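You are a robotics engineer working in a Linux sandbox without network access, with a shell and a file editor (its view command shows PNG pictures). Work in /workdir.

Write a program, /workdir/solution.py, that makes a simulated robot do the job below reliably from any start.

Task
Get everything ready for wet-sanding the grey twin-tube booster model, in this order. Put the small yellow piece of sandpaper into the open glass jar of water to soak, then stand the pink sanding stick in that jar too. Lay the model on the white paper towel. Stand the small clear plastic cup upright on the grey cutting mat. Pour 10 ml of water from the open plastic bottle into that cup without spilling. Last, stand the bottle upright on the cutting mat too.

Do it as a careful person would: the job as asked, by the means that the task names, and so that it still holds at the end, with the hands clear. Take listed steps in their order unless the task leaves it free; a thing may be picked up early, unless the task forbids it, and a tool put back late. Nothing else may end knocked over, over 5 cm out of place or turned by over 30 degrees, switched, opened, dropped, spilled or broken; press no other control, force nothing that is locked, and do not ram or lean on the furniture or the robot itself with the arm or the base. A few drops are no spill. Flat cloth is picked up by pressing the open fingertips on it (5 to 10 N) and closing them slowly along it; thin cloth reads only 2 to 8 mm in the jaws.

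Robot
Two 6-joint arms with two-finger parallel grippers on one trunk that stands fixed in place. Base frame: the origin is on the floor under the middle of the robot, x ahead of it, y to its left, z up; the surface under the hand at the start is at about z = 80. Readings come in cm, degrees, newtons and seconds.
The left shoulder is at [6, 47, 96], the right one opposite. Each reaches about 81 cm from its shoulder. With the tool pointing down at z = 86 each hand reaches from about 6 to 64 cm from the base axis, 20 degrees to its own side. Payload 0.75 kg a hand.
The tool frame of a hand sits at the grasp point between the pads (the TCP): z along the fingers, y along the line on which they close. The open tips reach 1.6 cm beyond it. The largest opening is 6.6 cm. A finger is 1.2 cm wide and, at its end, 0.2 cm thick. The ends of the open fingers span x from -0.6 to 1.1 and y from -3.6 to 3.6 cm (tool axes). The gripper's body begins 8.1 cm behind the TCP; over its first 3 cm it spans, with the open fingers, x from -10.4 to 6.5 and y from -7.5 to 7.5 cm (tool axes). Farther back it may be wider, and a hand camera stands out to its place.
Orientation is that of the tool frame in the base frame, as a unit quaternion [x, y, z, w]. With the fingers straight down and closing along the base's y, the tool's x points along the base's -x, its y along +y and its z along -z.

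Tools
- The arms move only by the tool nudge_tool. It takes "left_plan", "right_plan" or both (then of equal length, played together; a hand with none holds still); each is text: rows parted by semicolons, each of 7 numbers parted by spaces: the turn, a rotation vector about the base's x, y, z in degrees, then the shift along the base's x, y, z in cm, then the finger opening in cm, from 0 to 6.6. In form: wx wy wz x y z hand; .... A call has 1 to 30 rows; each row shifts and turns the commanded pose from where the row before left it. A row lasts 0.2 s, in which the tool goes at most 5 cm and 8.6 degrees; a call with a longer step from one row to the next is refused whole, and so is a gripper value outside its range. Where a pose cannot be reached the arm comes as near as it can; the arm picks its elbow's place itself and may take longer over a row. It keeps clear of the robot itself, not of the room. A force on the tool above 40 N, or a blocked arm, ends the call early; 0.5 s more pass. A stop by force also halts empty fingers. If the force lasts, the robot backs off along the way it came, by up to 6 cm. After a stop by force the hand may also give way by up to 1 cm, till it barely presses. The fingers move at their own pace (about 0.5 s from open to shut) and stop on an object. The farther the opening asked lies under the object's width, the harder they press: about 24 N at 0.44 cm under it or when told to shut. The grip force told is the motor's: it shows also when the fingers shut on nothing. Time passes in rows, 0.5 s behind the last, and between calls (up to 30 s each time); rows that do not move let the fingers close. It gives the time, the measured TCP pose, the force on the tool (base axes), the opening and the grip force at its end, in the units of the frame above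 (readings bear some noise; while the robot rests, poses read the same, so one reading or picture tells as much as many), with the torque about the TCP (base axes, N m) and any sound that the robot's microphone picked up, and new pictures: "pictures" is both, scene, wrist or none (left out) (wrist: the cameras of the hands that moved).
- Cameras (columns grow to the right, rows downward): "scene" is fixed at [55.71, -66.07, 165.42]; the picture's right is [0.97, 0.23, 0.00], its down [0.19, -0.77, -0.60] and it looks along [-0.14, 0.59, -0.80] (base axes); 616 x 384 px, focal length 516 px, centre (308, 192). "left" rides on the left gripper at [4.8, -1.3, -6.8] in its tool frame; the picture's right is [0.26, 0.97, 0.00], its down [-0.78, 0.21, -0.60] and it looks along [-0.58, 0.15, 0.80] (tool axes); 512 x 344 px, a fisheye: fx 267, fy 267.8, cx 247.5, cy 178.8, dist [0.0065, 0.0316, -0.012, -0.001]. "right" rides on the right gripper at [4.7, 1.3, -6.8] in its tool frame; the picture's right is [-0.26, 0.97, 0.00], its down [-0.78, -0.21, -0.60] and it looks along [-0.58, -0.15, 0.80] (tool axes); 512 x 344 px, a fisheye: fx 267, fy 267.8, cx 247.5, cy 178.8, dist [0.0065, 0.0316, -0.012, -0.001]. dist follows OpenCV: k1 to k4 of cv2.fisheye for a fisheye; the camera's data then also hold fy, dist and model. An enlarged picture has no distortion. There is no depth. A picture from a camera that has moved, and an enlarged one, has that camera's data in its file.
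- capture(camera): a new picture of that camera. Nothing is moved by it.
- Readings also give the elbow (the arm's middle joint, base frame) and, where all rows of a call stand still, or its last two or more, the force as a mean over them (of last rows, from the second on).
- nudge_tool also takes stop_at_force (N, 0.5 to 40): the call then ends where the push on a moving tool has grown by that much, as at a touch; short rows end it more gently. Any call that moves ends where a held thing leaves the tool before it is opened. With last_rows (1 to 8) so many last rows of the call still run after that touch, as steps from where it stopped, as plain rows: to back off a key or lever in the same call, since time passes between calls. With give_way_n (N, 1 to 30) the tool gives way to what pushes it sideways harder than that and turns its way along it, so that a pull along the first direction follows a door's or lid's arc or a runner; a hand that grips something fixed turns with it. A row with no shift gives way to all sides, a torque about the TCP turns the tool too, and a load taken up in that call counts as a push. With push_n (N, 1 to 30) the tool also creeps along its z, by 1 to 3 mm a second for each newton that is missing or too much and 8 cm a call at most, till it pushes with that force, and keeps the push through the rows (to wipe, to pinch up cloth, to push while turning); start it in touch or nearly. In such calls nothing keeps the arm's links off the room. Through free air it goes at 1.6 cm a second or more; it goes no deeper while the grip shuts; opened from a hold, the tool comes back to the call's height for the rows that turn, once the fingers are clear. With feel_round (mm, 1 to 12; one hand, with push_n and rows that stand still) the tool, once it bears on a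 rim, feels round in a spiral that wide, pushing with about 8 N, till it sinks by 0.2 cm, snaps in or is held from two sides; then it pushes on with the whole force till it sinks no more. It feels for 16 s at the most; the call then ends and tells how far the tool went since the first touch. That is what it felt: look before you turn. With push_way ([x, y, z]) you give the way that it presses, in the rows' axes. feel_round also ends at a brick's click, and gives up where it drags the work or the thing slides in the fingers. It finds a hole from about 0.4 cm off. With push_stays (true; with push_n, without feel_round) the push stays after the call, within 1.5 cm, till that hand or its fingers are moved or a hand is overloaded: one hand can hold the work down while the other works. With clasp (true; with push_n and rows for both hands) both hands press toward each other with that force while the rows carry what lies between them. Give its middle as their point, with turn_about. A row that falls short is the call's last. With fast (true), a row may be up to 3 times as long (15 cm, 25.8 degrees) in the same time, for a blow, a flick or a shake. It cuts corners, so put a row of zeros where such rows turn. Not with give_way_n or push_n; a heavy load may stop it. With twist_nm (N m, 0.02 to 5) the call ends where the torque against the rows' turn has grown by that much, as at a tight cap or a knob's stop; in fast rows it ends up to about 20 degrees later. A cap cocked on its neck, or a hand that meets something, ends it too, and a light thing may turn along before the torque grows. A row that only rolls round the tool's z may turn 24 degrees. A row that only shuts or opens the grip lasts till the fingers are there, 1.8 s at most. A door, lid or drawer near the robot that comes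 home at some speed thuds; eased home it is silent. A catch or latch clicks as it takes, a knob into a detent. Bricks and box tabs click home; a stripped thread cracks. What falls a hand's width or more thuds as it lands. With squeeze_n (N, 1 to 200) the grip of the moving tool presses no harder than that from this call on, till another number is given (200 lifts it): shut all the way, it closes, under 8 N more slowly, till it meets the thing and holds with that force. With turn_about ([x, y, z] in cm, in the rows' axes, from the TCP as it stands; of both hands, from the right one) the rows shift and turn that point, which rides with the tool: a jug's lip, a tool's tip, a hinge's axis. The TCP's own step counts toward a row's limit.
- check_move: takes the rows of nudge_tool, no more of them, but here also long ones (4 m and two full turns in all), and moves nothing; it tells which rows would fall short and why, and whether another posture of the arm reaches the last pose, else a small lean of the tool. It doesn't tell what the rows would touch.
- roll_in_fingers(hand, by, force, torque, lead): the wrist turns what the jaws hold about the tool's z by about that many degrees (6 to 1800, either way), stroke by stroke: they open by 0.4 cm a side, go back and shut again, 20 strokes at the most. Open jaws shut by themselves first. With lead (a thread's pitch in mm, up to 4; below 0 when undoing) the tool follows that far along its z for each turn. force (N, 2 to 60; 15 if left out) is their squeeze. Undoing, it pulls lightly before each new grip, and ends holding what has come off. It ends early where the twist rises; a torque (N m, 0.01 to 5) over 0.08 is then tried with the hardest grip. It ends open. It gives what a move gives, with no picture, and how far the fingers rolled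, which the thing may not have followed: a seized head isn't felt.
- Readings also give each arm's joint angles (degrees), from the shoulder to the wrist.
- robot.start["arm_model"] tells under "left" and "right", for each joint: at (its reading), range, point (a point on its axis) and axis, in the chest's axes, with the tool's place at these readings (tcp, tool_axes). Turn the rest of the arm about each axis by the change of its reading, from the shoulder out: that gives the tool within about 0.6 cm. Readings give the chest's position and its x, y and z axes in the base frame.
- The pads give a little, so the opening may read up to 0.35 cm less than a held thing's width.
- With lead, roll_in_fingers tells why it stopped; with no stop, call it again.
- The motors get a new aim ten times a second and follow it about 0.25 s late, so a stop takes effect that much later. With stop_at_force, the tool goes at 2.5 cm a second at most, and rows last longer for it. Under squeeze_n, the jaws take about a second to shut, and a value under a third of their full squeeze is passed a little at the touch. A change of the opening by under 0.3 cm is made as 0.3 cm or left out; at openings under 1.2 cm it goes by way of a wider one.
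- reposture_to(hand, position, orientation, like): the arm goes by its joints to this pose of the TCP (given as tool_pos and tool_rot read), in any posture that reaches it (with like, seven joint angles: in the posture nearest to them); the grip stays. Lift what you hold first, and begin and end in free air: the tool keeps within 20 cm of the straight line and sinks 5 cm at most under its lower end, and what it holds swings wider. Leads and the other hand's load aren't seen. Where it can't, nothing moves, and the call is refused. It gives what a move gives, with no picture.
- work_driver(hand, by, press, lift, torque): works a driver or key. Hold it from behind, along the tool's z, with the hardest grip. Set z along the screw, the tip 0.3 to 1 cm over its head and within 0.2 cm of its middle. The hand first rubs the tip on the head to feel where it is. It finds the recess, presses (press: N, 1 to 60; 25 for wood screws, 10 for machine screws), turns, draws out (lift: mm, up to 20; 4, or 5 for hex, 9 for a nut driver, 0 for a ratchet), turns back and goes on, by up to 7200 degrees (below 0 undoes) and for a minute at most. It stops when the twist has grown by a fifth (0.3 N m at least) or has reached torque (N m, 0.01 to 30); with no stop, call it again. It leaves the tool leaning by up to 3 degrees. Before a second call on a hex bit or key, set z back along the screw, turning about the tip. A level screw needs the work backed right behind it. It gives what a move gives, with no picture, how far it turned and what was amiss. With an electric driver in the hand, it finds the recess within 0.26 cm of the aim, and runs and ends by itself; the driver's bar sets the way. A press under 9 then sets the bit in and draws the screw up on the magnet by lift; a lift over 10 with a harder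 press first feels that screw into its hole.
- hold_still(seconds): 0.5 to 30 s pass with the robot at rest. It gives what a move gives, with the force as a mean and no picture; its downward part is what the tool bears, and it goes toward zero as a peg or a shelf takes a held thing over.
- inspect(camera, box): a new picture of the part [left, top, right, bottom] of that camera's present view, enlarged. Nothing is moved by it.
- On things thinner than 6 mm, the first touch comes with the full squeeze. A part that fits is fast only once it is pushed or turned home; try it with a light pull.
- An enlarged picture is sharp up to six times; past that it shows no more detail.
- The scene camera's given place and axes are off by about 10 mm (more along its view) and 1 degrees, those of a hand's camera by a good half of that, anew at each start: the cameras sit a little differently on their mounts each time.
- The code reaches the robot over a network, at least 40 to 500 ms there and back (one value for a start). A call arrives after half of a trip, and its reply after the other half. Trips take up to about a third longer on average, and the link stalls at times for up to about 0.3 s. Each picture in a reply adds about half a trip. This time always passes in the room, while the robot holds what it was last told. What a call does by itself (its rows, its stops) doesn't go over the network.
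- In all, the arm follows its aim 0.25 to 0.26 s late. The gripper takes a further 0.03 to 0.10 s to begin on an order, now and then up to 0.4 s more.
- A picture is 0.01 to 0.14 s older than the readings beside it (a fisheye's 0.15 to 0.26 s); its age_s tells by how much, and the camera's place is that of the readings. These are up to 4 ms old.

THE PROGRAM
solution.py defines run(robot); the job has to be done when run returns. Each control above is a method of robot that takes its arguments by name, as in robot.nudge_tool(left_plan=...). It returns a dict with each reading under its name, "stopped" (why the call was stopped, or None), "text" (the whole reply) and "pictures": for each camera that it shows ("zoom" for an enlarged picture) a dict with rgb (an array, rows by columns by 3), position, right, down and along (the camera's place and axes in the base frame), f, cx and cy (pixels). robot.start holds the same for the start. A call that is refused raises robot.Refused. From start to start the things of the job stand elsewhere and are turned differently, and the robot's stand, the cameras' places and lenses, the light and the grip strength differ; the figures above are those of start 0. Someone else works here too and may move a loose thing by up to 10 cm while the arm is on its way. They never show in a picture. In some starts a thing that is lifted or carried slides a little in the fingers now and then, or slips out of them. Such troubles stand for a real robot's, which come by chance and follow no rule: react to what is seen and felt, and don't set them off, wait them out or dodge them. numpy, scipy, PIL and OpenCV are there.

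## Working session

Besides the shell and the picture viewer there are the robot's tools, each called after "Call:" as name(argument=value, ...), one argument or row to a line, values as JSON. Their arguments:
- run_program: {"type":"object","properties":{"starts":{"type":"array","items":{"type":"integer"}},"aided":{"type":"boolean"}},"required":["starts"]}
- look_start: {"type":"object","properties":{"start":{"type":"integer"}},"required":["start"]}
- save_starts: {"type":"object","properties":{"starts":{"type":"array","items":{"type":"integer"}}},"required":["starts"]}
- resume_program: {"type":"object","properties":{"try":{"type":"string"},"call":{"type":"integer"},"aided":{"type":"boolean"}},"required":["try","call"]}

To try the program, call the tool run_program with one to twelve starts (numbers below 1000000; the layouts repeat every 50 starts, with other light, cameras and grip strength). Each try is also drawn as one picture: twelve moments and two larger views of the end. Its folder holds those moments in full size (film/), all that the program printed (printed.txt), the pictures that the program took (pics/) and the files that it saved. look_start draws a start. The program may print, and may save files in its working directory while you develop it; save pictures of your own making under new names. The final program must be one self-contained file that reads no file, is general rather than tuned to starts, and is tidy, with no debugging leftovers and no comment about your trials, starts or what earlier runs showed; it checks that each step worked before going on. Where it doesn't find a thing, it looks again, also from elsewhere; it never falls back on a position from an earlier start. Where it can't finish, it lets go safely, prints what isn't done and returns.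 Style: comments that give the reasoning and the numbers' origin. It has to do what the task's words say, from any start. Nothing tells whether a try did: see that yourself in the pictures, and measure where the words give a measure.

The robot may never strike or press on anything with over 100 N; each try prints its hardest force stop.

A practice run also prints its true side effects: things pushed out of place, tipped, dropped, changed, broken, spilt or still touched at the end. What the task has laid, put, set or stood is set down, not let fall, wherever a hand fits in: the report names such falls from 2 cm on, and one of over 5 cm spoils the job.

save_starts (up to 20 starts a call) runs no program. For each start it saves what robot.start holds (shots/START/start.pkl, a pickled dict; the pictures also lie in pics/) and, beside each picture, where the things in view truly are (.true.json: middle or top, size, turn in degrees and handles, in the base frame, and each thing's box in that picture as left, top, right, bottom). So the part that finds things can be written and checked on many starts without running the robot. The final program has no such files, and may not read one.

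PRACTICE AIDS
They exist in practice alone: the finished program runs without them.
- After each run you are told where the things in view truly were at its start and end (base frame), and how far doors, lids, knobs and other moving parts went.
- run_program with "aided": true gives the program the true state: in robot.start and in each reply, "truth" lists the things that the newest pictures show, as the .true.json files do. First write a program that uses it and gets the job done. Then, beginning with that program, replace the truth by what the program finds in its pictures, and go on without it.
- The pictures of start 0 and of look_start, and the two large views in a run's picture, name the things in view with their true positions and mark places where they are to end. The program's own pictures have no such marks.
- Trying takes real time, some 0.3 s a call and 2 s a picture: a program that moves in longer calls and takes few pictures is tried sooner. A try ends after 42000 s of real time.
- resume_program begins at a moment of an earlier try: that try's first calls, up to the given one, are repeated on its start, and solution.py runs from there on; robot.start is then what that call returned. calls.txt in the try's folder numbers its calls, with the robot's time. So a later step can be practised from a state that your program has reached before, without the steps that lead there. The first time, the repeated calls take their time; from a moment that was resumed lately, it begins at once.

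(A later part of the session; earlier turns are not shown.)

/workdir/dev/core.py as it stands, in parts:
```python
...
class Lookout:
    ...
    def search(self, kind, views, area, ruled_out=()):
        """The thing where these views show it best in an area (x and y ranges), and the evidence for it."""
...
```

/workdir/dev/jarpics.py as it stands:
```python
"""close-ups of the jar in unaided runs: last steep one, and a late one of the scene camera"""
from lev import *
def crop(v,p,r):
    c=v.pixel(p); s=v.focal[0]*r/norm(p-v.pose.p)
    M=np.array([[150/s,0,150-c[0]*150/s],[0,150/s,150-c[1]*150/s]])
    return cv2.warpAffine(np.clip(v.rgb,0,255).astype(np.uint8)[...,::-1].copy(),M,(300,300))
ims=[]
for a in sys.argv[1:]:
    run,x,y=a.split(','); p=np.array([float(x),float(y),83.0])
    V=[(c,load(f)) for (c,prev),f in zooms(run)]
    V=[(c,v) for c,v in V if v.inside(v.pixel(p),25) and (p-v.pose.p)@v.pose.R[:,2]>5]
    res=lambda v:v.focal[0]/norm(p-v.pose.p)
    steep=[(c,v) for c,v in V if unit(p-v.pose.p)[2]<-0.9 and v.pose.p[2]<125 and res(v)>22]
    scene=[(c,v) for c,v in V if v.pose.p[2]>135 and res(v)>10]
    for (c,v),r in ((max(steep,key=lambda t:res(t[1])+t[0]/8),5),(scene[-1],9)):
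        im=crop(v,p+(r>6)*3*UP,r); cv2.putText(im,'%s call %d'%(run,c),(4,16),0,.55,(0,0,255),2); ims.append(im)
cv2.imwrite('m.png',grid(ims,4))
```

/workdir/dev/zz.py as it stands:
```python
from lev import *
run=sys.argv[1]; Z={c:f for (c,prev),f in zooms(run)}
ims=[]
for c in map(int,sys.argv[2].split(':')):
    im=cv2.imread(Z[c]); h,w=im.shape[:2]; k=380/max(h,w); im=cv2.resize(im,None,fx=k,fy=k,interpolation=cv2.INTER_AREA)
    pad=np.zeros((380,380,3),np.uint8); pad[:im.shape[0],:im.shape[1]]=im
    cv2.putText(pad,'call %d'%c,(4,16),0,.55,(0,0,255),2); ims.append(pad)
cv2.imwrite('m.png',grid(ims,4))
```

```bash
cd /workdir/dev; python3 - <<'E'
import re,glob,numpy as np
rows=[]
for f in sorted(glob.glob('/workdir/runs/0*_start*/log.txt')):
    run=f.split('/')[3]
    if int(run[:3])<44: continue
    d=[]
    for l in open(f):
        m=re.search(r'# level.*content=([\d.]+).*tilt=([\d.]+)',l)
        if m: tilt=float(m[2])
        m=re.search(r'# dip peak=([\d.]+) gain=([-\d.]+) poured=([-\d.]+)',l)
        if m: d.append((float(m[1]),float(m[2]),float(m[3]),tilt))
    if not d: continue
    d=np.array(d); k=np.argmax(d[:,2]>=1)
    if d[k,2]<1: continue
    print(run[:3],run[9:].ljust(4),'%.1f'%d[k,0],' '.join('%+.1f:%.1f'%(d[i,0]-d[i-1,0],d[i,1]) for i in range(k,len(d)))[:170],'= %.1f'%d[-1,2])
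    for i in range(k+1,len(d)):
        if abs(d[i,0]-d[i-1,0])<1.2: rows.append((d[i,0]-d[i-1,0],d[i-1,1],d[i-2,1],d[i,3]-d[i-1,3],d[i,1]))
r=np.array(rows); A=np.c_[r[:,:4],np.ones(len(r))]; c=np.linalg.lstsq(A,r[:,4],rcond=None)[0]; print(len(r),c.round(2),np.std(A@c-r[:,4]),np.std(r[:,4]))
E
```

```text
044 101  89.6 +1.0:6.4 -0.1:2.5 -0.0:3.5 -0.3:-1.6 +0.2:-0.1 -5.7:-0.2 +0.3:-0.5 +0.4:-0.0 +0.4:0.1 +0.3:0.0 +0.4:0.2 +0.3:0.0 +0.3:-0.4 +0.4:-0.0 +0.4:-0.1 +0.4:0.4 +0.3:0.3 +0.3:-0.1 = 11.4
044 102  87.6 +1.0:2.4 +0.0:1.4 +0.2:1.5 +0.2:1.2 +0.3:2.0 +0.1:2.4 -0.1:1.1 +0.1:0.2 +0.3:1.6 = 13.7
044 104  86.7 +1.0:3.6 -0.3:2.0 +0.1:0.2 +0.4:1.0 +0.4:2.0 +0.1:2.5 -0.3:0.7 +0.1:2.9 = 15.5
044 105  89.6 +1.0:1.8 +0.1:0.4 +0.4:1.1 +0.3:2.8 -0.1:1.4 +0.2:1.0 +0.3:1.8 +0.2:1.4 +0.0:2.4 = 14.2
044 108  87.7 +1.0:4.2 -0.2:1.7 +0.2:2.0 +0.1:1.9 +0.1:-0.0 +0.3:1.5 -0.1:0.7 -0.0:1.1 = 14.1
044 113  85.8 +1.1:3.3 -0.2:1.7 +0.2:1.5 +0.2:1.5 +0.2:1.1 +0.3:2.4 -0.2:1.5 -0.2:1.4 = 14.5
044 117  89.6 +1.0:4.7 -0.2:2.9 -0.1:6.5 = 14.7
044 119  89.6 +1.0:2.5 -0.0:1.5 +0.2:1.4 +0.2:0.7 +0.4:2.3 +0.0:1.4 +0.3:2.1 -0.1:1.0 -0.0:0.6 = 13.4
044 127  88.6 +1.0:1.7 +0.2:1.9 +0.1:2.5 -0.0:1.6 +0.2:2.1 +0.1:1.4 +0.1:0.8 +0.1:1.0 -0.1:0.3 = 13.4
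044 129  86.7 +1.0:3.3 -0.2:1.9 +0.1:0.8 +0.4:1.1 +0.3:0.9 +0.4:2.0 +0.1:2.2 -0.3:1.1 = 13.8
044 132  86.7 +1.0:1.5 +0.2:2.8 -0.1:-0.7 +0.3:2.0 +0.1:1.1 +0.3:1.5 +0.2:2.6 -0.1:1.7 -0.2:-1.0 +0.3:1.5 -0.2:0.7 = 13.9
044 133  88.6 +1.0:1.9 +0.1:0.5 +0.4:1.1 +0.3:1.8 +0.2:1.6 +0.2:1.8 +0.2:3.0 -0.3:-0.8 +0.3:3.1 = 14.1
045 151  86.6 +1.0:1.7 +0.2:1.7 +0.2:1.6 +0.2:1.4 +0.2:1.4 +0.1:1.0 +0.0:1.8 = 10.2
045 155  87.6 +1.0:1.7 +0.2:2.5 -0.0:1.3 +0.3:1.8 +0.0:0.4 +0.3:-0.1 +0.3:1.3 -0.1:1.4 = 10.3
045 156  87.6 +1.0:2.5 -0.0:2.6 -0.1:1.0 +0.3:1.4 +0.0:0.2 +0.2:0.5 +0.1:0.9 = 9.7
045 159  88.6 +1.0:5.2 -0.2:1.9 +0.0:0.8 +0.1:1.7 = 9.6
045 161  85.5 +1.1:1.8 +0.2:0.6 +0.4:2.2 +0.1:1.9 +0.0:-0.2 +0.3:0.9 +0.2:2.0 = 9.6
045 163  87.6 +1.0:1.4 +0.2:3.3 -0.2:1.2 +0.3:0.5 +0.4:1.4 -0.0:1.1 = 9.3
045 164  87.6 +1.0:1.6 +0.2:1.7 +0.2:1.6 +0.2:1.6 +0.2:1.2 +0.1:2.2 = 9.5
045 172  88.6 +1.0:0.8 +0.4:0.0 +0.4:3.5 -0.3:1.9 +0.1:0.1 +0.3:0.9 +0.2:0.2 +0.3:2.2 = 9.9
045 174  85.5 +1.1:3.0 -0.2:1.9 +0.1:1.4 +0.1:-0.3 +0.3:2.2 -0.4:0.7 = 9.7
045 180  89.6 +1.0:2.6 -0.1:1.7 +0.2:1.3 +0.3:1.0 +0.2:-0.0 +0.3:2.0 = 9.5
045 181  86.6 +1.0:2.6 -0.1:1.8 +0.2:1.5 +0.2:1.0 +0.3:0.8 +0.2:1.4 -0.2:1.9 = 11.1
046 102  87.6 +1.0:2.1 +0.1:1.0 +0.4:2.6 -0.1:1.8 -0.0:0.5 +0.2:0.8 -0.0:0.5 = 9.4
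046 163  87.6 +1.0:1.7 +0.2:0.9 +0.4:1.6 +0.2:1.5 +0.2:1.4 +0.1:1.1 +0.0:2.3 = 10.4
046 179  88.6 +1.0:3.1 -0.2:1.8 +0.1:1.8 +0.2:1.0 +0.2:2.9 = 10.2
046 208  84.5 +1.1:0.5 +0.4:6.1 -0.1:-0.5 +0.3:0.4 +0.4:3.2 = 10.3
046 210  78.7 +1.2:0.1 +0.4:0.0 +0.4:-0.0 +0.3:-0.0 +0.3:-0.0 +0.3:-0.0 +0.4:0.1 +0.4:-0.0 +0.3:-0.1 +0.3:-0.0 +0.3:0.1 +0.4:-0.0 +0.3:0.0 +0.4:-0.0 +0.3:0.0 +0.4:0.0 +0.3:-0.1 +0.3:0. = 9.4
046 212  86.6 +1.0:2.3 +0.0:1.9 +0.1:2.2 -0.0:0.7 +0.2:1.4 -0.2:0.9 = 9.9
046 214  88.6 +1.0:2.4 +0.0:1.3 +0.3:1.8 +0.2:1.7 +0.0:0.8 +0.1:2.5 = 10.4
046 222  87.6 +1.0:3.0 -0.2:1.8 +0.2:4.7 = 10.1
046 226  86.6 +1.0:2.7 -0.1:0.7 +0.4:1.0 +0.4:1.4 +0.2:1.7 -0.0:1.1 -0.0:1.2 = 9.9
046 228  86.6 +1.0:4.0 -0.3:1.3 +0.3:1.8 -0.0:0.8 +0.1:0.4 +0.1:1.2 = 9.8
046 231  84.5 +1.1:1.2 +0.3:1.8 +0.1:0.9 +0.4:3.0 -0.3:0.2 +0.4:0.4 +0.2:2.5 = 10.4
046 234  89.6 +1.0:2.3 +0.0:-1.0 +0.3:1.7 +0.2:1.1 +0.3:0.6 +0.4:1.6 +0.2:1.1 +0.2:1.8 -0.3:1.9 = 11.0
047 210  88.6 +1.0:3.7 -0.3:1.0 +0.4:1.6 +0.1:-0.1 +0.4:2.7 = 9.3
047 250  85.5 +1.1:3.0 -0.1:1.8 +0.1:1.8 +0.1:0.3 +0.4:1.3 -0.0:1.6 = 9.8
047 253  89.6 +1.0:1.9 +0.1:1.5 +0.2:0.5 +0.4:3.1 -0.3:0.2 +0.4:1.9 -0.3:0.8 = 10.0
047 257  87.6 +1.0:1.9 +0.1:-0.8 +1.0:0.1 +1.0:1.4 +0.2:1.1 +0.3:2.5 -0.0:1.7 +0.1:1.7 -0.2:2.1 = 10.6
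047 265  84.5 +1.1:2.5 -0.0:0.2 +0.4:-0.8 +0.3:2.5 -0.0:0.1 +0.4:1.3 +0.3:0.5 +0.4:1.6 -0.0:2.2 = 10.1
047 266  86.6 +1.0:0.9 +0.4:2.2 +0.1:0.7 +0.4:1.4 +0.2:2.0 -0.1:0.2 +0.3:1.5 -0.2:1.0 = 10.3
047 268  86.6 +1.0:4.3 -0.2:1.4 +0.2:0.5 +0.4:1.6 -0.0:1.5 -0.2:0.5 = 9.7
047 270  87.6 +1.0:1.4 +0.2:2.8 -0.1:1.6 +0.2:0.9 +0.3:1.3 +0.0:0.6 +0.1:1.8 = 10.3
047 275  88.6 +1.0:3.6 -0.3:-1.1 +0.3:2.1 +0.1:2.1 -0.0:0.1 +0.4:1.3 -0.1:0.8 -0.0:0.3 = 9.5
047 277  89.6 +1.0:3.4 -0.2:0.7 +0.4:2.5 -0.1:0.2 +0.4:1.6 -0.2:0.6 +0.0:1.8 = 10.8
047 283  90.6 +1.0:3.6 -0.3:1.6 +0.2:1.9 +0.0:0.7 +0.2:-0.3 +0.3:1.6 -0.2:0.9 = 10.0
050 137  85.5 +1.1:2.1 +0.1:1.3 +0.3:1.4 +0.2:1.8 +0.1:0.7 +0.2:1.7 -0.2:0.6 = 9.8
051 187  85.5 +1.1:1.6 +0.2:2.0 +0.1:2.2 +0.0:1.5 +0.0:-0.2 +0.3:1.5 -0.2:1.4 = 10.2
051 237  89.6 +1.0:4.4 -0.2:1.5 +0.2:0.9 +0.4:1.7 -0.1:1.3 = 9.4
051 257  87.6 +1.0:3.9 -0.3:2.0 +0.1:-0.1 +0.3:1.9 -0.2:1.9 = 10.5
051 273  88.6 +1.0:5.6 -0.1:1.6 -0.0:0.9 -0.0:0.7 = 9.4
051 287  89.6 +1.0:3.9 -0.3:2.3 +0.0:1.2 +0.1:-0.5 +0.3:0.9 +0.1:2.6 = 10.7
051 87   87.6 +1.0:2.0 +0.1:2.8 -0.1:1.7 +0.1:0.8 +0.2:2.0 = 9.7
390 [ 0.85  0.29  0.19 -0.49  0.39] 0.9668321964020307 1.0273975116491185
```

Call:
run_program(
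  starts=[4000,4005,4013,4022,4027,4031,4034,4041,4046,4048],
)

```text
start 4000: the program ran to its end; ended at 559 s after 379 calls; force stops 0; side effects: none; picture: runs/064_start4000/film.png
truly, at the start (base frame, cm): curled sandpaper middle [33.5, -16.5, 80.2], its own corners [[33.5, -13.6, 80.0], [30.8, -17.6, 80.0], [33.6, -19.4, 80.0], [36.2, -15.4, 80.0]], 100% lying open; rinse jar middle [34.8, -9.7, 83.7], turned -178.0 degrees; fine sanding stick middle [31.9, 6.3, 80.4], turned -98.0 degrees; twin booster model middle [60.3, -10.3, 81.8], turned -126.0 degrees; paper towel middle [41.0, -37.0, 80.0], its own corners [[32.4, -23.5, 80.3], [34.1, -51.4, 80.1], [49.6, -50.5, 80.0], [47.9, -22.6, 80.3]], 100% lying open; water cup middle [45.5, 7.7, 81.9], turned 168.0 degrees; cutting mat top [67.5, -9.0, 80.2], turned -90.0 degrees; water bottle middle [43.5, -3.9, 88.1], turned 44.0 degrees; unpainted model wing middle [55.0, 22.5, 80.2], turned -95.0 degrees; cutting mat middle [67.2, -14.9, 80.1], turned -90.0 degrees; display base middle [58.0, -47.5, 81.0], turned -90.0 degrees; stirring stick middle [51.5, 32.0, 80.1], turned -87.0 degrees; black clamp handle middle [62.5, 15.5, 80.7], turned to -0.0 degrees (shut 0.0, open 40.0); spring clamp middle [63.7, 16.7, 80.6], turned -52.0 degrees
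truly, at the end (base frame, cm): rinse jar middle [34.7, -9.7, 83.7], turned -178.0 degrees; fine sanding stick middle [33.0, -8.7, 87.8], turned -30.0 degrees; twin booster model middle [41.3, -36.5, 81.7], turned -83.0 degrees; paper towel middle [41.1, -37.0, 80.0], its own corners [[32.4, -23.7, 80.4], [34.3, -51.5, 80.1], [49.8, -50.4, 80.0], [47.8, -22.6, 80.3]], 100% lying open; water cup middle [55.8, 3.0, 82.1], turned -149.0 degrees; cutting mat top [67.5, -9.0, 80.2], turned -90.0 degrees; water bottle middle [63.4, 2.6, 88.3], turned 76.0 degrees
truly, parts that move: black clamp handle turns from 0 (shut) to 40 (open) degrees: -0 at the start, -0 to -0 on the way, -0 at the end; shaker jar holder turns from -50 (shut) to 50 (open) degrees: 0 at the start, 0 to 0 on the way, 0 at the end; shaker switch turns from -13 (shut) to 13 (open) degrees: -13 at the start, -13 to -13 on the way, -13 at the end
done: sandpaper into the jar
done: sanding stick into the jar
done: model onto the towel
done: cup onto the mat
poured 10.8 ml
done: 10 ml into the cup, bottle onto the mat

start 4005: the program ran to its end; ended at 513 s after 379 calls; force stops 0; side effects: none; picture: runs/064_start4005/film.png
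truly, at the start (base frame, cm): curled sandpaper middle [33.5, -16.5, 80.2], its own corners [[33.5, -13.6, 80.0], [30.8, -17.6, 80.0], [33.6, -19.4, 80.0], [36.2, -15.4, 80.0]], 100% lying open; rinse jar middle [43.2, -17.6, 83.7], turned -145.0 degrees; fine sanding stick middle [27.5, 7.4, 80.4], turned 102.0 degrees; twin booster model middle [60.3, -10.3, 81.8], turned -126.0 degrees; paper towel middle [41.0, -37.0, 80.0], its own corners [[32.4, -23.5, 80.3], [34.1, -51.4, 80.1], [49.6, -50.5, 80.0], [47.9, -22.6, 80.3]], 100% lying open; water cup middle [41.8, -2.7, 81.9], turned 63.0 degrees; cutting mat top [67.5, -9.0, 80.2], turned -90.0 degrees; water bottle middle [46.5, 19.4, 88.1], turned -85.0 degrees; unpainted model wing middle [55.0, 22.5, 80.2], turned -95.0 degrees; stirring stick middle [51.5, 32.0, 80.1], turned -87.0 degrees; black clamp handle middle [62.5, 15.5, 80.7], turned to -0.0 degrees (shut 0.0, open 40.0); spring clamp middle [63.7, 16.7, 80.6], turned -52.0 degrees
truly, at the end (base frame, cm): curled sandpaper middle [43.5, -17.4, 81.0], its own corners [[40.9, -18.3, 80.6], [45.6, -18.6, 80.4], [45.9, -17.0, 80.9], [41.6, -15.5, 81.1]], 76% lying open; rinse jar middle [43.3, -17.5, 83.7], turned -146.0 degrees; fine sanding stick middle [42.5, -19.4, 87.9], turned 68.0 degrees; twin booster model middle [41.1, -36.7, 81.7], turned -82.0 degrees; paper towel middle [41.2, -37.0, 80.0], its own corners [[32.6, -23.5, 80.3], [34.4, -51.4, 80.1], [49.9, -50.4, 80.0], [48.0, -22.6, 80.3]], 100% lying open; water cup middle [55.7, 3.1, 82.1], turned 113.0 degrees; cutting mat top [67.5, -9.0, 80.2], turned -90.0 degrees; water bottle middle [55.7, -5.4, 88.3], turned -137.0 degrees
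truly, parts that move: black clamp handle turns from 0 (shut) to 40 (open) degrees: -0 at the start, -0 to -0 on the way, -0 at the end; shaker switch turns from -13 (shut) to 13 (open) degrees: -13 at the start, -13 to -13 on the way, -13 at the end; shaker jar holder turns from -50 (shut) to 50 (open) degrees: 0 at the start, 0 to 0 on the way, 0 at the end
done: sandpaper into the jar
done: sanding stick into the jar
done: model onto the towel
done: cup onto the mat
poured 10.1 ml
done: 10 ml into the cup, bottle onto the mat

start 4013: the program ran to its end; ended at 483 s after 360 calls; force stops 0; side effects: none; picture: runs/064_start4013/film.png
truly, at the start (base frame, cm): curled sandpaper middle [38.5, -21.5, 80.2], its own corners [[38.5, -18.6, 80.0], [35.8, -22.6, 80.0], [38.6, -24.4, 80.0], [41.2, -20.4, 80.0]], 100% lying open; rinse jar middle [40.1, -10.5, 83.7], turned -76.0 degrees; fine sanding stick middle [30.4, -1.6, 80.4], turned -120.0 degrees; twin booster model middle [65.3, -15.4, 81.8], turned -126.0 degrees; paper towel middle [46.0, -42.0, 80.0], its own corners [[37.4, -28.6, 80.3], [39.1, -56.4, 80.1], [54.6, -55.5, 80.0], [52.9, -27.6, 80.3]], 100% lying open; water cup middle [41.3, -0.4, 81.9], turned -2.0 degrees; cutting mat top [72.5, -14.0, 80.2], turned -90.0 degrees; water bottle middle [48.0, 15.2, 88.1], turned -130.0 degrees; unpainted model wing middle [60.0, 17.5, 80.2], turned -95.0 degrees; stirring stick middle [56.5, 27.0, 80.1], turned -87.0 degrees
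truly, at the end (base frame, cm): curled sandpaper middle [40.3, -10.4, 80.7], its own corners [[38.7, -12.7, 80.5], [42.8, -10.4, 80.4], [41.8, -8.5, 80.7], [37.6, -9.8, 80.4]], 85% lying open; rinse jar middle [40.1, -10.5, 83.7], turned -75.0 degrees; fine sanding stick middle [41.2, -11.1, 87.0], turned -43.0 degrees; twin booster model middle [46.5, -41.7, 81.7], turned -83.0 degrees; paper towel middle [46.2, -42.0, 80.0], its own corners [[37.4, -28.7, 80.3], [39.6, -56.6, 80.1], [55.0, -55.4, 80.0], [52.9, -27.5, 80.3]], 100% lying open; water cup middle [58.7, -6.4, 82.1], turned 49.0 degrees; cutting mat top [72.5, -14.0, 80.2], turned -90.0 degrees; water bottle middle [65.5, -2.2, 88.3], turned -179.0 degrees; paint shaker plug middle [40.0, 60.3, 88.0], turned 0.0 degrees
truly, parts that move: shaker switch turns from -13 (shut) to 13 (open) degrees: -13 at the start, -13 to -13 on the way, -13 at the end; black clamp handle turns from 0 (shut) to 40 (open) degrees: -0 at the start, -0 to -0 on the way, -0 at the end; shaker jar holder turns from -50 (shut) to 50 (open) degrees: 0 at the start, 0 to 0 on the way, 0 at the end; booth fan switch turns from -13 (shut) to 13 (open) degrees: -13 at the start, -13 to -13 on the way, -13 at the end
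done: sandpaper into the jar
done: sanding stick into the jar
done: model onto the towel
done: cup onto the mat
poured 11.0 ml
done: 10 ml into the cup, bottle onto the mat

start 4022: the program ran to its end; ended at 708 s after 417 calls; force stops 0; side effects: none; picture: runs/064_start4022/film.png
truly, at the start (base frame, cm): curled sandpaper middle [38.5, -21.5, 80.2], its own corners [[38.5, -18.6, 80.0], [35.8, -22.6, 80.0], [38.6, -24.4, 80.0], [41.2, -20.4, 80.0]], 100% lying open; rinse jar middle [50.2, -21.5, 83.7], turned -113.0 degrees; fine sanding stick middle [29.8, -15.2, 80.4], turned -119.0 degrees; twin booster model middle [65.3, -15.4, 81.8], turned -126.0 degrees; paper towel middle [46.0, -42.0, 80.0], its own corners [[37.4, -28.6, 80.3], [39.1, -56.4, 80.1], [54.6, -55.5, 80.0], [52.9, -27.6, 80.3]], 100% lying open; water cup middle [45.0, -7.5, 81.9], turned -152.0 degrees; cutting mat top [72.5, -14.0, 80.2], turned -90.0 degrees; water bottle middle [40.3, 7.4, 88.1], turned -24.0 degrees; unpainted model wing middle [60.0, 17.5, 80.2], turned -95.0 degrees; display base middle [63.0, -52.5, 81.0], turned -90.0 degrees; stirring stick middle [56.5, 27.0, 80.1], turned -87.0 degrees
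truly, at the end (base frame, cm): curled sandpaper middle [50.3, -21.4, 80.9], its own corners [[48.9, -23.8, 80.7], [52.8, -21.3, 80.4], [52.0, -19.6, 81.0], [47.6, -20.8, 80.9]], 83% lying open; rinse jar middle [50.2, -21.5, 83.7], turned -113.0 degrees; fine sanding stick middle [51.3, -23.2, 87.8], turned -58.0 degrees; twin booster model middle [46.1, -41.9, 81.7], turned -86.0 degrees; paper towel middle [46.0, -42.0, 80.0], its own corners [[37.4, -28.6, 80.4], [39.1, -56.4, 80.1], [54.6, -55.5, 80.0], [52.9, -27.6, 80.3]], 100% lying open; water cup middle [59.0, -7.2, 82.1], turned -115.0 degrees; cutting mat top [72.5, -14.0, 80.2], turned -90.0 degrees; water bottle middle [62.2, -13.4, 88.3], turned -16.0 degrees; paint shaker plug middle [40.0, 60.3, 88.0], turned 0.0 degrees
truly, parts that move: black clamp handle turns from 0 (shut) to 40 (open) degrees: -0 at the start, -0 to -0 on the way, -0 at the end; shaker jar holder turns from -50 (shut) to 50 (open) degrees: 0 at the start, 0 to 0 on the way, 0 at the end; shaker switch turns from -13 (shut) to 13 (open) degrees: -13 at the start, -13 to -13 on the way, -13 at the end; booth fan switch turns from -13 (shut) to 13 (open) degrees: -13 at the start, -13 to -13 on the way, -13 at the end
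done: sandpaper into the jar
done: sanding stick into the jar
done: model onto the towel
done: cup onto the mat
poured 9.2 ml
the bottle is 1.7 cm from where it was taken to be
done: 10 ml into the cup, bottle onto the mat

start 4027: the program ran to its end; ended at 542 s after 384 calls; force stops 0; side effects: none; picture: runs/064_start4027/film.png
truly, at the start (base frame, cm): curled sandpaper middle [33.5, -16.5, 80.2], its own corners [[33.5, -13.6, 80.0], [30.8, -17.6, 80.0], [33.6, -19.4, 80.0], [36.2, -15.4, 80.0]], 100% lying open; rinse jar middle [45.6, -5.7, 83.7], turned 94.0 degrees; fine sanding stick middle [24.9, 11.4, 80.4], turned 82.0 degrees; twin booster model middle [60.3, -10.4, 81.8], turned -126.0 degrees; paper towel middle [41.0, -37.0, 80.0], its own corners [[32.4, -23.6, 80.3], [34.1, -51.4, 80.1], [49.6, -50.5, 80.0], [47.9, -22.6, 80.3]], 100% lying open; water cup middle [31.8, -6.1, 81.9], turned 84.0 degrees; cutting mat top [67.5, -9.0, 80.2], turned -90.0 degrees; water bottle middle [38.5, 3.2, 88.1], turned -128.0 degrees; unpainted model wing middle [55.0, 22.5, 80.2], turned -95.0 degrees
truly, at the end (base frame, cm): curled sandpaper middle [45.7, -5.6, 80.8], its own corners [[45.8, -8.4, 80.5], [47.5, -4.1, 80.6], [46.0, -3.2, 81.2], [43.3, -6.7, 80.4]], 78% lying open; rinse jar middle [45.6, -5.7, 83.7], turned 94.0 degrees; fine sanding stick middle [44.9, -3.8, 87.8], turned -70.0 degrees; twin booster model middle [41.1, -36.7, 81.7], turned -84.0 degrees; paper towel middle [41.1, -37.0, 80.0], its own corners [[32.4, -23.7, 80.4], [34.4, -51.5, 80.1], [49.9, -50.4, 80.0], [47.8, -22.6, 80.3]], 100% lying open; water cup middle [55.6, 2.8, 82.1], turned 58.0 degrees; cutting mat top [67.5, -9.0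, 80.2], turned -90.0 degrees; water bottle middle [63.9, 3.2, 88.3], turned -67.0 degrees
truly, parts that move: black clamp handle turns from 0 (shut) to 40 (open) degrees: -0 at the start, -0 to -0 on the way, -0 at the end; shaker switch turns from -13 (shut) to 13 (open) degrees: -13 at the start, -13 to -13 on the way, -13 at the end
done: sandpaper into the jar
done: sanding stick into the jar
done: model onto the towel
done: cup onto the mat
poured 11.3 ml
done: 10 ml into the cup, bottle onto the mat

start 4031: the program ran to its end; ended at 520 s after 363 calls; force stops 0; side effects: none; picture: runs/064_start4031/film.png
truly, at the start (base frame, cm): curled sandpaper middle [38.5, -21.5, 80.2], its own corners [[38.5, -18.6, 80.0], [35.8, -22.6, 80.0], [38.6, -24.4, 80.0], [41.2, -20.4, 80.0]], 100% lying open; rinse jar middle [39.7, -12.9, 83.7], turned 117.0 degrees; fine sanding stick middle [30.3, -15.5, 80.4], turned 82.0 degrees; twin booster model middle [65.3, -15.4, 81.8], turned -126.0 degrees; paper towel middle [46.0, -42.0, 80.0], its own corners [[37.4, -28.6, 80.3], [39.1, -56.4, 80.1], [54.6, -55.5, 80.0], [52.9, -27.6, 80.3]], 100% lying open; water cup middle [43.4, -4.5, 81.9], turned -114.0 degrees; cutting mat top [72.5, -14.0, 80.2], turned -90.0 degrees; water bottle middle [45.8, 16.2, 88.1], turned -66.0 degrees; unpainted model wing middle [60.0, 17.5, 80.2], turned -95.0 degrees
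truly, at the end (base frame, cm): rinse jar middle [39.7, -12.9, 83.7], turned 117.0 degrees; fine sanding stick middle [40.4, -14.3, 87.1], turned 117.0 degrees; twin booster model middle [46.4, -41.8, 81.7], turned -84.0 degrees; paper towel middle [46.2, -42.0, 80.0], its own corners [[37.4, -28.7, 80.4], [39.5, -56.6, 80.1], [55.0, -55.4, 80.0], [52.9, -27.5, 80.3]], 100% lying open; water cup middle [59.2, -6.8, 82.1], turned -67.0 degrees; cutting mat top [72.5, -14.0, 80.2], turned -90.0 degrees; water bottle middle [65.9, -2.8, 88.3], turned -120.0 degrees
truly, parts that move: shaker switch turns from -13 (shut) to 13 (open) degrees: -13 at the start, -13 to -13 on the way, -13 at the end; black clamp handle turns from 0 (shut) to 40 (open) degrees: -0 at the start, -0 to -0 on the way, -0 at the end; shaker jar holder turns from -50 (shut) to 50 (open) degrees: 0 at the start, 0 to 0 on the way, 0 at the end; booth fan switch turns from -13 (shut) to 13 (open) degrees: -13 at the start, -13 to -13 on the way, -13 at the end
done: sandpaper into the jar
done: sanding stick into the jar
done: model onto the towel
done: cup onto the mat
the bottle has moved in the fingers
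poured 9.7 ml
done: 10 ml into the cup, bottle onto the mat

start 4034: the program ran to its end; ended at 762 s after 407 calls; force stops 0; side effects: none; picture: runs/064_start4034/film.png
truly, at the start (base frame, cm): curled sandpaper middle [38.5, -21.5, 80.2], its own corners [[38.5, -18.6, 80.0], [35.8, -22.6, 80.0], [38.6, -24.4, 80.0], [41.2, -20.4, 80.0]], 100% lying open; rinse jar middle [44.2, -13.4, 83.7], turned -82.0 degrees; fine sanding stick middle [30.6, -2.2, 80.4], turned 3.0 degrees; twin booster model middle [65.3, -15.3, 81.8], turned -126.0 degrees; paper towel middle [46.0, -42.0, 80.0], its own corners [[37.4, -28.5, 80.3], [39.1, -56.4, 80.1], [54.6, -55.5, 80.0], [52.9, -27.6, 80.3]], 100% lying open; water cup middle [42.6, -3.1, 81.9], turned -82.0 degrees; cutting mat top [72.5, -14.0, 80.2], turned -90.0 degrees; water bottle middle [39.8, 4.4, 88.1], turned -13.0 degrees; unpainted model wing middle [60.0, 17.5, 80.2], turned -95.0 degrees; stirring stick middle [56.5, 27.0, 80.1], turned -87.0 degrees
truly, at the end (base frame, cm): curled sandpaper middle [43.9, -12.9, 81.9], its own corners [[43.7, -15.2, 83.3], [45.9, -11.7, 81.4], [44.7, -11.1, 80.4], [41.9, -14.7, 81.5]], 57% lying open; rinse jar middle [44.2, -13.4, 83.7], turned -82.0 degrees; fine sanding stick middle [45.8, -14.9, 88.3], turned 126.0 degrees; twin booster model middle [46.1, -41.5, 81.7], turned -84.0 degrees; paper towel middle [46.3, -41.9, 80.1], its own corners [[37.8, -28.5, 80.4], [39.2, -56.1, 80.1], [54.7, -55.5, 80.0], [53.2, -27.6, 80.3]], 100% lying open; water cup middle [58.8, -7.0, 82.1], turned -91.0 degrees; cutting mat top [72.5, -14.0, 80.2], turned -90.0 degrees; water bottle middle [60.7, -16.3, 88.3], turned -33.0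 degrees; paint shaker plug middle [40.0, 60.3, 88.0], turned 0.0 degrees
truly, parts that move: shaker switch turns from -13 (shut) to 13 (open) degrees: -13 at the start, -13 to -13 on the way, -13 at the end; black clamp handle turns from 0 (shut) to 40 (open) degrees: -0 at the start, -0 to -0 on the way, -0 at the end; shaker jar holder turns from -50 (shut) to 50 (open) degrees: 0 at the start, 0 to 0 on the way, 0 at the end; booth fan switch turns from -13 (shut) to 13 (open) degrees: -13 at the start, -13 to -13 on the way, -13 at the end
done: sandpaper into the jar
done: sanding stick into the jar
done: model onto the towel
done: cup onto the mat
poured 9.2 ml
done: 10 ml into the cup, bottle onto the mat

start 4041: the program ran to its end; ended at 562 s after 366 calls; force stops 0; side effects: none; picture: runs/064_start4041/film.png
truly, at the start (base frame, cm): curled sandpaper middle [33.5, -21.5, 80.2], its own corners [[33.5, -18.6, 80.0], [30.8, -22.6, 80.0], [33.6, -24.4, 80.0], [36.2, -20.4, 80.0]], 100% lying open; rinse jar middle [45.4, -19.8, 83.7], turned 147.0 degrees; fine sanding stick middle [26.2, -13.3, 80.4], turned 96.0 degrees; twin booster model middle [60.3, -15.3, 81.8], turned -126.0 degrees; paper towel middle [41.0, -42.0, 80.0], its own corners [[32.4, -28.5, 80.3], [34.1, -56.4, 80.1], [49.6, -55.5, 80.0], [47.9, -27.6, 80.3]], 100% lying open; water cup middle [37.1, -4.3, 81.9], turned 165.0 degrees; cutting mat top [67.5, -14.0, 80.2], turned -90.0 degrees; water bottle middle [45.2, 11.4, 88.1], turned -61.0 degrees; unpainted model wing middle [55.0, 17.5, 80.2], turned -95.0 degrees; stirring stick middle [51.5, 27.0, 80.1], turned -87.0 degrees; black clamp handle middle [62.5, 10.5, 80.7], turned to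 -0.0 degrees (shut 0.0, open 40.0); cutting mat middle [67.2, -19.9, 80.1], turned -90.0 degrees; spring clamp middle [63.7, 11.7, 80.6], turned -52.0 degrees
truly, at the end (base frame, cm): curled sandpaper middle [45.4, -19.9, 81.5], its own corners [[43.5, -21.7, 82.5], [47.8, -20.3, 81.3], [47.3, -18.8, 80.5], [43.0, -18.9, 80.9]], 69% lying open; rinse jar middle [45.4, -19.8, 83.7], turned 147.0 degrees; fine sanding stick middle [46.0, -21.2, 87.2], turned 112.0 degrees; twin booster model middle [40.7, -42.2, 81.7], turned -88.0 degrees; paper towel middle [40.9, -42.0, 80.0], its own corners [[32.4, -28.5, 80.4], [33.9, -56.4, 80.1], [49.3, -55.6, 80.0], [47.9, -27.7, 80.3]], 100% lying open; water cup middle [54.0, -12.0, 82.1], turned -155.0 degrees; cutting mat top [67.5, -14.0, 80.2], turned -90.0 degrees; water bottle middle [55.7, -2.1, 88.3], turned -95.0 degrees; paint shaker plug middle [35.0, 60.3, 88.0], turned 0.0 degrees
truly, parts that move: black clamp handle turns from 0 (shut) to 40 (open) degrees: -0 at the start, -0 to -0 on the way, -0 at the end; shaker jar holder turns from -50 (shut) to 50 (open) degrees: 0 at the start, 0 to 0 on the way, 0 at the end; shaker switch turns from -13 (shut) to 13 (open) degrees: -13 at the start, -13 to -13 on the way, -13 at the end; booth fan switch turns from -13 (shut) to 13 (open) degrees: -13 at the start, -13 to -13 on the way, -13 at the end
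done: sandpaper into the jar
done: sanding stick into the jar
done: model onto the towel
done: cup onto the mat
poured 11.6 ml
done: 10 ml into the cup, bottle onto the mat

start 4046: the program ran to its end; ended at 747 s after 564 calls; force stops 0; side effects: none; picture: runs/064_start4046/film.png
truly, at the start (base frame, cm): curled sandpaper middle [33.5, -16.5, 80.2], its own corners [[33.5, -13.6, 80.0], [30.8, -17.6, 80.0], [33.6, -19.4, 80.0], [36.2, -15.4, 80.0]], 100% lying open; rinse jar middle [44.1, -18.4, 83.7], turned -118.0 degrees; fine sanding stick middle [30.0, -5.3, 80.4], turned -12.0 degrees; twin booster model middle [60.3, -10.3, 81.8], turned -126.0 degrees; paper towel middle [41.0, -37.0, 80.0], its own corners [[32.4, -23.5, 80.3], [34.1, -51.4, 80.1], [49.6, -50.5, 80.0], [47.9, -22.6, 80.3]], 100% lying open; water cup middle [40.8, 2.0, 81.9], turned 137.0 degrees; cutting mat top [67.5, -9.0, 80.2], turned -90.0 degrees; water bottle middle [39.5, 19.3, 88.1], turned -41.0 degrees; display base middle [58.0, -47.5, 81.0], turned -90.0 degrees; cutting mat middle [67.2, -14.9, 80.1], turned -90.0 degrees; unpainted model wing middle [55.0, 22.5, 80.2], turned -95.0 degrees
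truly, at the end (base frame, cm): curled sandpaper middle [44.3, -18.2, 80.7], its own corners [[42.2, -20.0, 80.4], [46.7, -18.8, 80.4], [46.4, -17.0, 80.9], [42.0, -16.9, 80.5]], 78% lying open; rinse jar middle [44.1, -18.4, 83.7], turned -118.0 degrees; fine sanding stick middle [45.4, -19.8, 87.7], turned 133.0 degrees; twin booster model middle [41.2, -37.1, 81.7], turned -86.0 degrees; paper towel middle [41.0, -37.0, 80.0], its own corners [[32.4, -23.6, 80.4], [34.2, -51.5, 80.1], [49.6, -50.5, 80.0], [47.9, -22.6, 80.3]], 100% lying open; water cup middle [53.9, 2.9, 82.1], turned 94.0 degrees; cutting mat top [67.5, -9.0, 80.2], turned -90.0 degrees; water bottle middle [62.2, 2.8, 88.3], turned -5.0 degrees
truly, parts that move: black clamp handle turns from 0 (shut) to 40 (open) degrees: -0 at the start, -0 to -0 on the way, -0 at the end; shaker jar holder turns from -50 (shut) to 50 (open) degrees: 0 at the start, 0 to 0 on the way, 0 at the end; booth fan switch turns from -13 (shut) to 13 (open) degrees: -13 at the start, -13 to -13 on the way, -13 at the end; shaker switch turns from -13 (shut) to 13 (open) degrees: -13 at the start, -13 to -13 on the way, -13 at the end
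done: sandpaper into the jar
done: sanding stick into the jar
trying again, as the right arm was stopped: stopped in row 6 (right hand): the held thing left the tool; the commanded pose is now the measured one
the model is 2.0 cm from where it was taken to be
done: model onto the towel
done: cup onto the mat
trying again, as the water's edge in the cup does not show clearly
trying again, as the water's edge in the cup does not show clearly
poured 10.0 ml
done: 10 ml into the cup, bottle onto the mat

start 4048: the program ran to its end; ended at 574 s after 378 calls; force stops 0; side effects: none; picture: runs/064_start4048/film.png
truly, at the start (base frame, cm): curled sandpaper middle [33.5, -16.5, 80.2], its own corners [[33.5, -13.6, 80.0], [30.8, -17.6, 80.0], [33.6, -19.4, 80.0], [36.2, -15.4, 80.0]], 100% lying open; rinse jar middle [43.4, -15.3, 83.7], turned 60.0 degrees; fine sanding stick middle [27.7, 3.1, 80.4], turned -20.0 degrees; twin booster model middle [60.3, -10.3, 81.8], turned -126.0 degrees; paper towel middle [41.0, -37.0, 80.0], its own corners [[32.4, -23.5, 80.3], [34.1, -51.4, 80.1], [49.6, -50.5, 80.0], [47.9, -22.6, 80.3]], 100% lying open; water cup middle [41.8, -2.4, 81.9], turned -156.0 degrees; cutting mat top [67.5, -9.0, 80.2], turned -90.0 degrees; water bottle middle [46.1, 11.3, 88.1], turned 170.0 degrees; unpainted model wing middle [55.0, 22.5, 80.2], turned -95.0 degrees; black clamp handle middle [62.5, 15.5, 80.7], turned to -0.0 degrees (shut 0.0, open 40.0); stirring stick middle [51.5, 32.0, 80.1], turned -87.0 degrees
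truly, at the end (base frame, cm): curled sandpaper middle [43.6, -15.3, 80.8], its own corners [[41.8, -17.4, 80.4], [46.0, -15.3, 80.5], [45.5, -13.8, 80.7], [41.0, -14.6, 80.4]], 76% lying open; rinse jar middle [43.4, -15.3, 83.7], turned 60.0 degrees; fine sanding stick middle [42.2, -14.0, 87.4], turned -48.0 degrees; twin booster model middle [40.9, -36.7, 81.7], turned -84.0 degrees; paper towel middle [41.4, -37.0, 80.0], its own corners [[32.5, -23.8, 80.4], [34.9, -51.6, 80.1], [50.4, -50.3, 80.0], [47.9, -22.4, 80.3]], 100% lying open; water cup middle [55.5, -6.3, 82.1], turned -102.0 degrees; cutting mat top [67.5, -9.0, 80.2], turned -90.0 degrees; water bottle middle [55.8, 3.0, 88.3], turned -143.0 degrees
truly, parts that move: black clamp handle turns from 0 (shut) to 40 (open) degrees: -0 at the start, -0 to -0 on the way, -0 at the end; shaker jar holder turns from -50 (shut) to 50 (open) degrees: 0 at the start, 0 to 0 on the way, 0 at the end; shaker switch turns from -13 (shut) to 13 (open) degrees: -13 at the start, -13 to -13 on the way, -13 at the end
done: sandpaper into the jar
done: sanding stick into the jar
done: model onto the towel
done: cup onto the mat
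poured 10.1 ml
done: 10 ml into the cup, bottle onto the mat
```

```bash
cd /workdir/dev; export OMP_NUM_THREADS=1; md5sum ../solution.py; python3 jarpics.py 064_4000,34.7,-9.7 064_4031,39.7,-12.9 064_4034,44.2,-13.4 064_4046,44.1,-18.4; cp m.png m1.png
(python3 lev2.py 064_4000,55.8,3.0,67.2,-14.9 064_4005,55.7,3.1,67.2,-14.9 064_4013,58.7,-6.4,72.2,-19.9 064_4022,59.0,-7.2,72.2,-19.9 064_4027,55.6,2.8,67.2,-14.9 > a1.txt 2>&1 &); python3 lev2.py 064_4031,59.2,-6.8,72.2,-19.9 064_4034,58.8,-7.0,72.2,-19.9 064_4041,54.0,-12.0,67.2,-19.9 064_4048,55.5,-6.3,67.2,-14.9 064_4046,53.9,2.9,67.2,-14.9 > a2.txt 2>&1; sleep 10; cat a1.txt a2.txt; awk '{printf "%s:%s:%s ", $1,$2,substr($4,1,4)}' ../runs/064_start4046/calls.txt | cut -c3500- | fold -w 220
```

```text
53b6e1105154b5fccb29acf750854895  ../solution.py
064_4000 marks 9 0.00 cup off [-0.04  0.09] sure 0.67 before 9.6 after 18.9 dose 9.3
064_4005 marks 9 0.00 cup off [ 0.08 -0.34] sure 0.63 before 10.9 after 20.6 dose 9.7
064_4013 marks 77 0.92 cup off [ 0.   -0.08] sure 0.84 before 10.2 after 20.9 dose 10.7
064_4022 marks 239 0.87 cup off [-0.04  0.  ] sure 0.81 before 10.7 after 20.4 dose 9.7
064_4027 marks 10 0.00 cup off [-0.05  0.18] sure 0.61 before 10.0 after 21.2 dose 11.1
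064_4031 marks 289 0.89 cup off [-0.07 -0.12] sure 0.84 before 10.0 after 19.3 dose 9.3
064_4034 marks 186 0.87 cup off [ 0.   -0.04] sure 0.75 before 9.8 after 18.5 dose 8.7
064_4041 marks 323 0.87 cup off [-0.01 -0.08] sure 0.75 before 10.7 after 22.3 dose 11.6
064_4048 marks 254 0.94 cup off [ 0.  -0.1] sure 0.80 before 10.2 after 20.1 dose 9.9
064_4046 marks 263 0.90 cup off [0.6  0.49] sure 0.25 before 10.2 after 13.8 dose 3.6
359.3:nudg 246:359.3:insp 247:361.1:nudg 248:361.8:nudg 249:361.9:insp 250:361.9:insp 251:362.2:insp 252:363.6:nudg 253:364.3:nudg 254:364.4:insp 255:364.4:insp 256:364.8:insp 257:366.2:nudg 258:367.5:nudg 259:369.9:nudg
 260:371.4:nudg 261:372.2:nudg 262:372.2:insp 263:372.3:insp 264:376.1:nudg 265:383.0:nudg 266:383.9:nudg 267:383.9:insp 268:384.0:insp 269:384.1:insp 270:384.2:insp 271:384.3:insp 272:384.9:insp 273:385.0:insp 274:391.2
:nudg 275:391.3:insp 276:393.9:nudg 277:393.9:insp 278:394.0:insp 279:396.6:nudg 280:396.7:insp 281:397.9:nudg 282:397.9:insp 283:400.5:nudg 284:400.6:insp 285:401.6:nudg 286:401.6:insp 287:404.2:nudg 288:404.3:insp 289:
405.5:nudg 290:405.5:insp 291:408.1:nudg 292:408.2:insp 293:409.1:nudg 294:409.2:insp 295:411.8:nudg 296:411.8:insp 297:412.9:nudg 298:412.9:insp 299:415.5:nudg 300:415.5:insp 301:416.7:nudg 302:416.7:insp 303:419.3:nudg
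 304:419.3:insp 305:419.4:insp 306:422.0:nudg 307:422.1:insp 308:423.5:nudg 309:423.5:insp 310:426.1:nudg 311:426.1:insp 312:426.2:insp 313:428.8:nudg 314:428.9:insp 315:430.3:nudg 316:430.3:insp 317:432.9:nudg 318:433.0
:insp 319:433.1:insp 320:435.6:nudg 321:435.7:insp 322:436.9:nudg 323:436.9:insp 324:439.5:nudg 325:439.6:insp 326:439.7:insp 327:442.3:nudg 328:442.3:insp 329:443.5:nudg 330:443.6:insp 331:446.1:nudg 332:446.2:insp 333:
446.3:insp 334:448.9:nudg 335:448.9:insp 336:450.1:nudg 337:450.2:insp 338:452.8:nudg 339:452.8:insp 340:452.9:insp 341:455.5:nudg 342:455.5:insp 343:455.6:insp 344:458.2:nudg 345:458.3:insp 346:459.4:nudg 347:459.5:insp
 348:462.1:nudg 349:462.1:insp 350:462.2:insp 351:464.8:nudg 352:464.9:insp 353:466.1:nudg 354:466.1:insp 355:468.7:nudg 356:468.7:insp 357:468.8:insp 358:469.8:nudg 359:469.9:insp 360:472.5:nudg 361:472.5:insp 362:472.6
:insp 363:475.2:nudg 364:475.2:insp 365:476.2:nudg 366:476.3:insp 367:478.9:nudg 368:478.9:insp 369:479.0:insp 370:481.6:nudg 371:481.7:insp 372:482.7:nudg 373:482.7:insp 374:485.3:nudg 375:485.3:insp 376:485.4:insp 377:
488.0:nudg 378:488.1:insp 379:488.9:nudg 380:488.9:insp 381:491.5:nudg 382:491.6:insp 383:491.7:insp 384:494.3:nudg 385:494.3:insp 386:494.4:insp 387:497.0:nudg 388:497.0:insp 389:497.1:insp 390:499.7:nudg 391:499.8:insp
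 392:499.8:insp 393:502.4:nudg 394:502.5:insp 395:502.6:insp 396:505.1:nudg 397:505.2:insp 398:508.8:hold 399:508.8:insp 400:513.4:nudg 401:518.0:nudg 402:518.7:repo 403:524.9:nudg 404:525.7:nudg 405:529.4:nudg 406:530.2
:nudg 407:530.2:insp 408:530.3:insp 409:530.5:insp 410:531.8:nudg 411:533.7:nudg 412:535.3:nudg 413:537.2:nudg 414:538.0:repo 415:543.4:nudg 416:543.4:insp 417:548.2:nudg 418:548.9:nudg 419:549.0:insp 420:549.1:insp 421:
553.0:nudg 422:553.0:insp 423:562.5:nudg 424:563.2:nudg 425:563.3:insp 426:565.0:nudg 427:565.8:nudg 428:565.8:insp 429:565.9:insp 430:566.1:insp 431:567.5:nudg 432:568.2:nudg 433:568.3:insp 434:568.4:insp 435:568.6:insp
 436:570.0:nudg 437:571.3:nudg 438:573.5:nudg 439:575.2:nudg 440:575.9:nudg 441:576.0:insp 442:576.1:insp 443:579.9:nudg 444:585.3:nudg 445:586.1:nudg 446:586.1:insp 447:586.2:insp 448:586.3:insp 449:586.4:insp 450:586.5
:insp 451:587.0:insp 452:587.1:insp 453:588.0:repo 454:592.2:nudg 455:592.9:nudg 456:596.5:nudg 457:597.4:nudg 458:597.4:insp 459:597.5:insp 460:597.6:insp 461:598.9:nudg 462:600.7:nudg 463:602.2:nudg 464:604.2:nudg 465:
605.0:repo 466:610.5:nudg 467:610.6:insp 468:615.6:nudg 469:616.3:nudg 470:616.4:insp 471:616.4:insp 472:620.3:nudg 473:620.4:insp 474:630.2:nudg 475:630.9:nudg 476:631.0:insp 477:632.7:nudg 478:633.5:nudg 479:633.5:insp
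 480:633.6:insp 481:633.8:insp 482:635.2:nudg 483:635.9:nudg 484:636.0:insp 485:636.0:insp 486:636.2:insp 487:637.6:nudg 488:638.4:nudg 489:639.8:nudg 490:641.9:nudg 491:643.5:nudg 492:644.2:nudg 493:644.3:insp 494:644.3
:insp 495:648.9:nudg 496:654.9:nudg 497:655.7:nudg 498:655.7:insp 499:655.8:insp 500:655.9:insp 501:656.0:insp 502:656.1:insp 503:656.6:insp 504:656.7:insp 505:661.6:nudg 506:666.3:nudg 507:670.9:nudg 508:670.9:insp 509:
673.5:nudg 510:673.6:insp 511:673.6:insp 512:676.2:nudg 513:676.3:insp 514:676.4:insp 515:679.0:nudg 516:679.0:insp 517:679.1:insp 518:681.7:nudg 519:681.7:insp 520:681.8:insp 521:684.4:nudg 522:684.5:insp 523:685.6:nudg
 524:685.6:insp 525:688.2:nudg 526:688.2:insp 527:688.3:insp 528:690.9:nudg 529:691.0:insp 530:691.1:insp 531:693.7:nudg 532:693.7:insp 533:697.3:hold 534:697.3:insp 535:697.4:insp 536:700.0:nudg 537:700.0:insp 538:703.6
:hold 539:703.7:insp 540:703.7:insp 541:706.3:nudg 542:706.4:insp 543:710.0:hold 544:710.0:insp 545:714.6:nudg 546:719.2:nudg 547:724.7:nudg 548:729.0:nudg 549:729.7:nudg 550:729.8:insp 551:729.8:insp 552:730.0:insp 553:
731.9:nudg 554:733.6:nudg 555:735.2:nudg 556:737.9:nudg 557:744.0:nudg 558:744.0:insp 559:744.3:insp 560:744.8:insp 561:745.1:insp 562:745.5:insp 563:746.4:repo 564:747.2:repo 
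```

View /workdir/dev/m1.png

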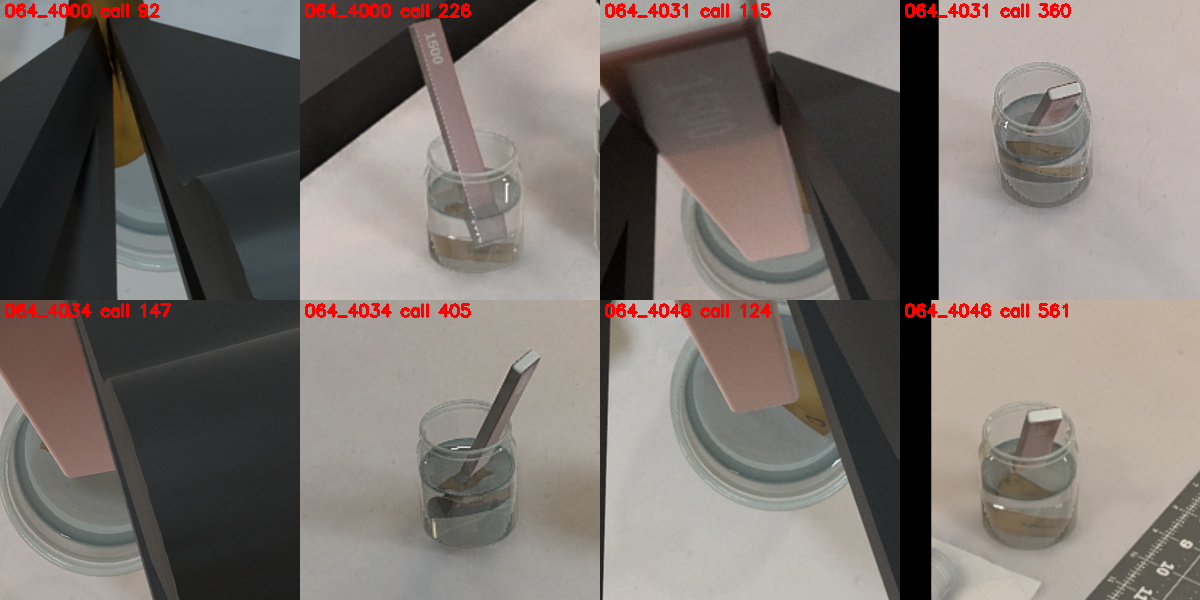

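```bash
cd /workdir/dev; export OMP_NUM_THREADS=1; python3 zz.py 064_4046 273:371:382:385:388:391:394:397:399:452:504:510:526:532:539:544
```

```text
(no output)
```

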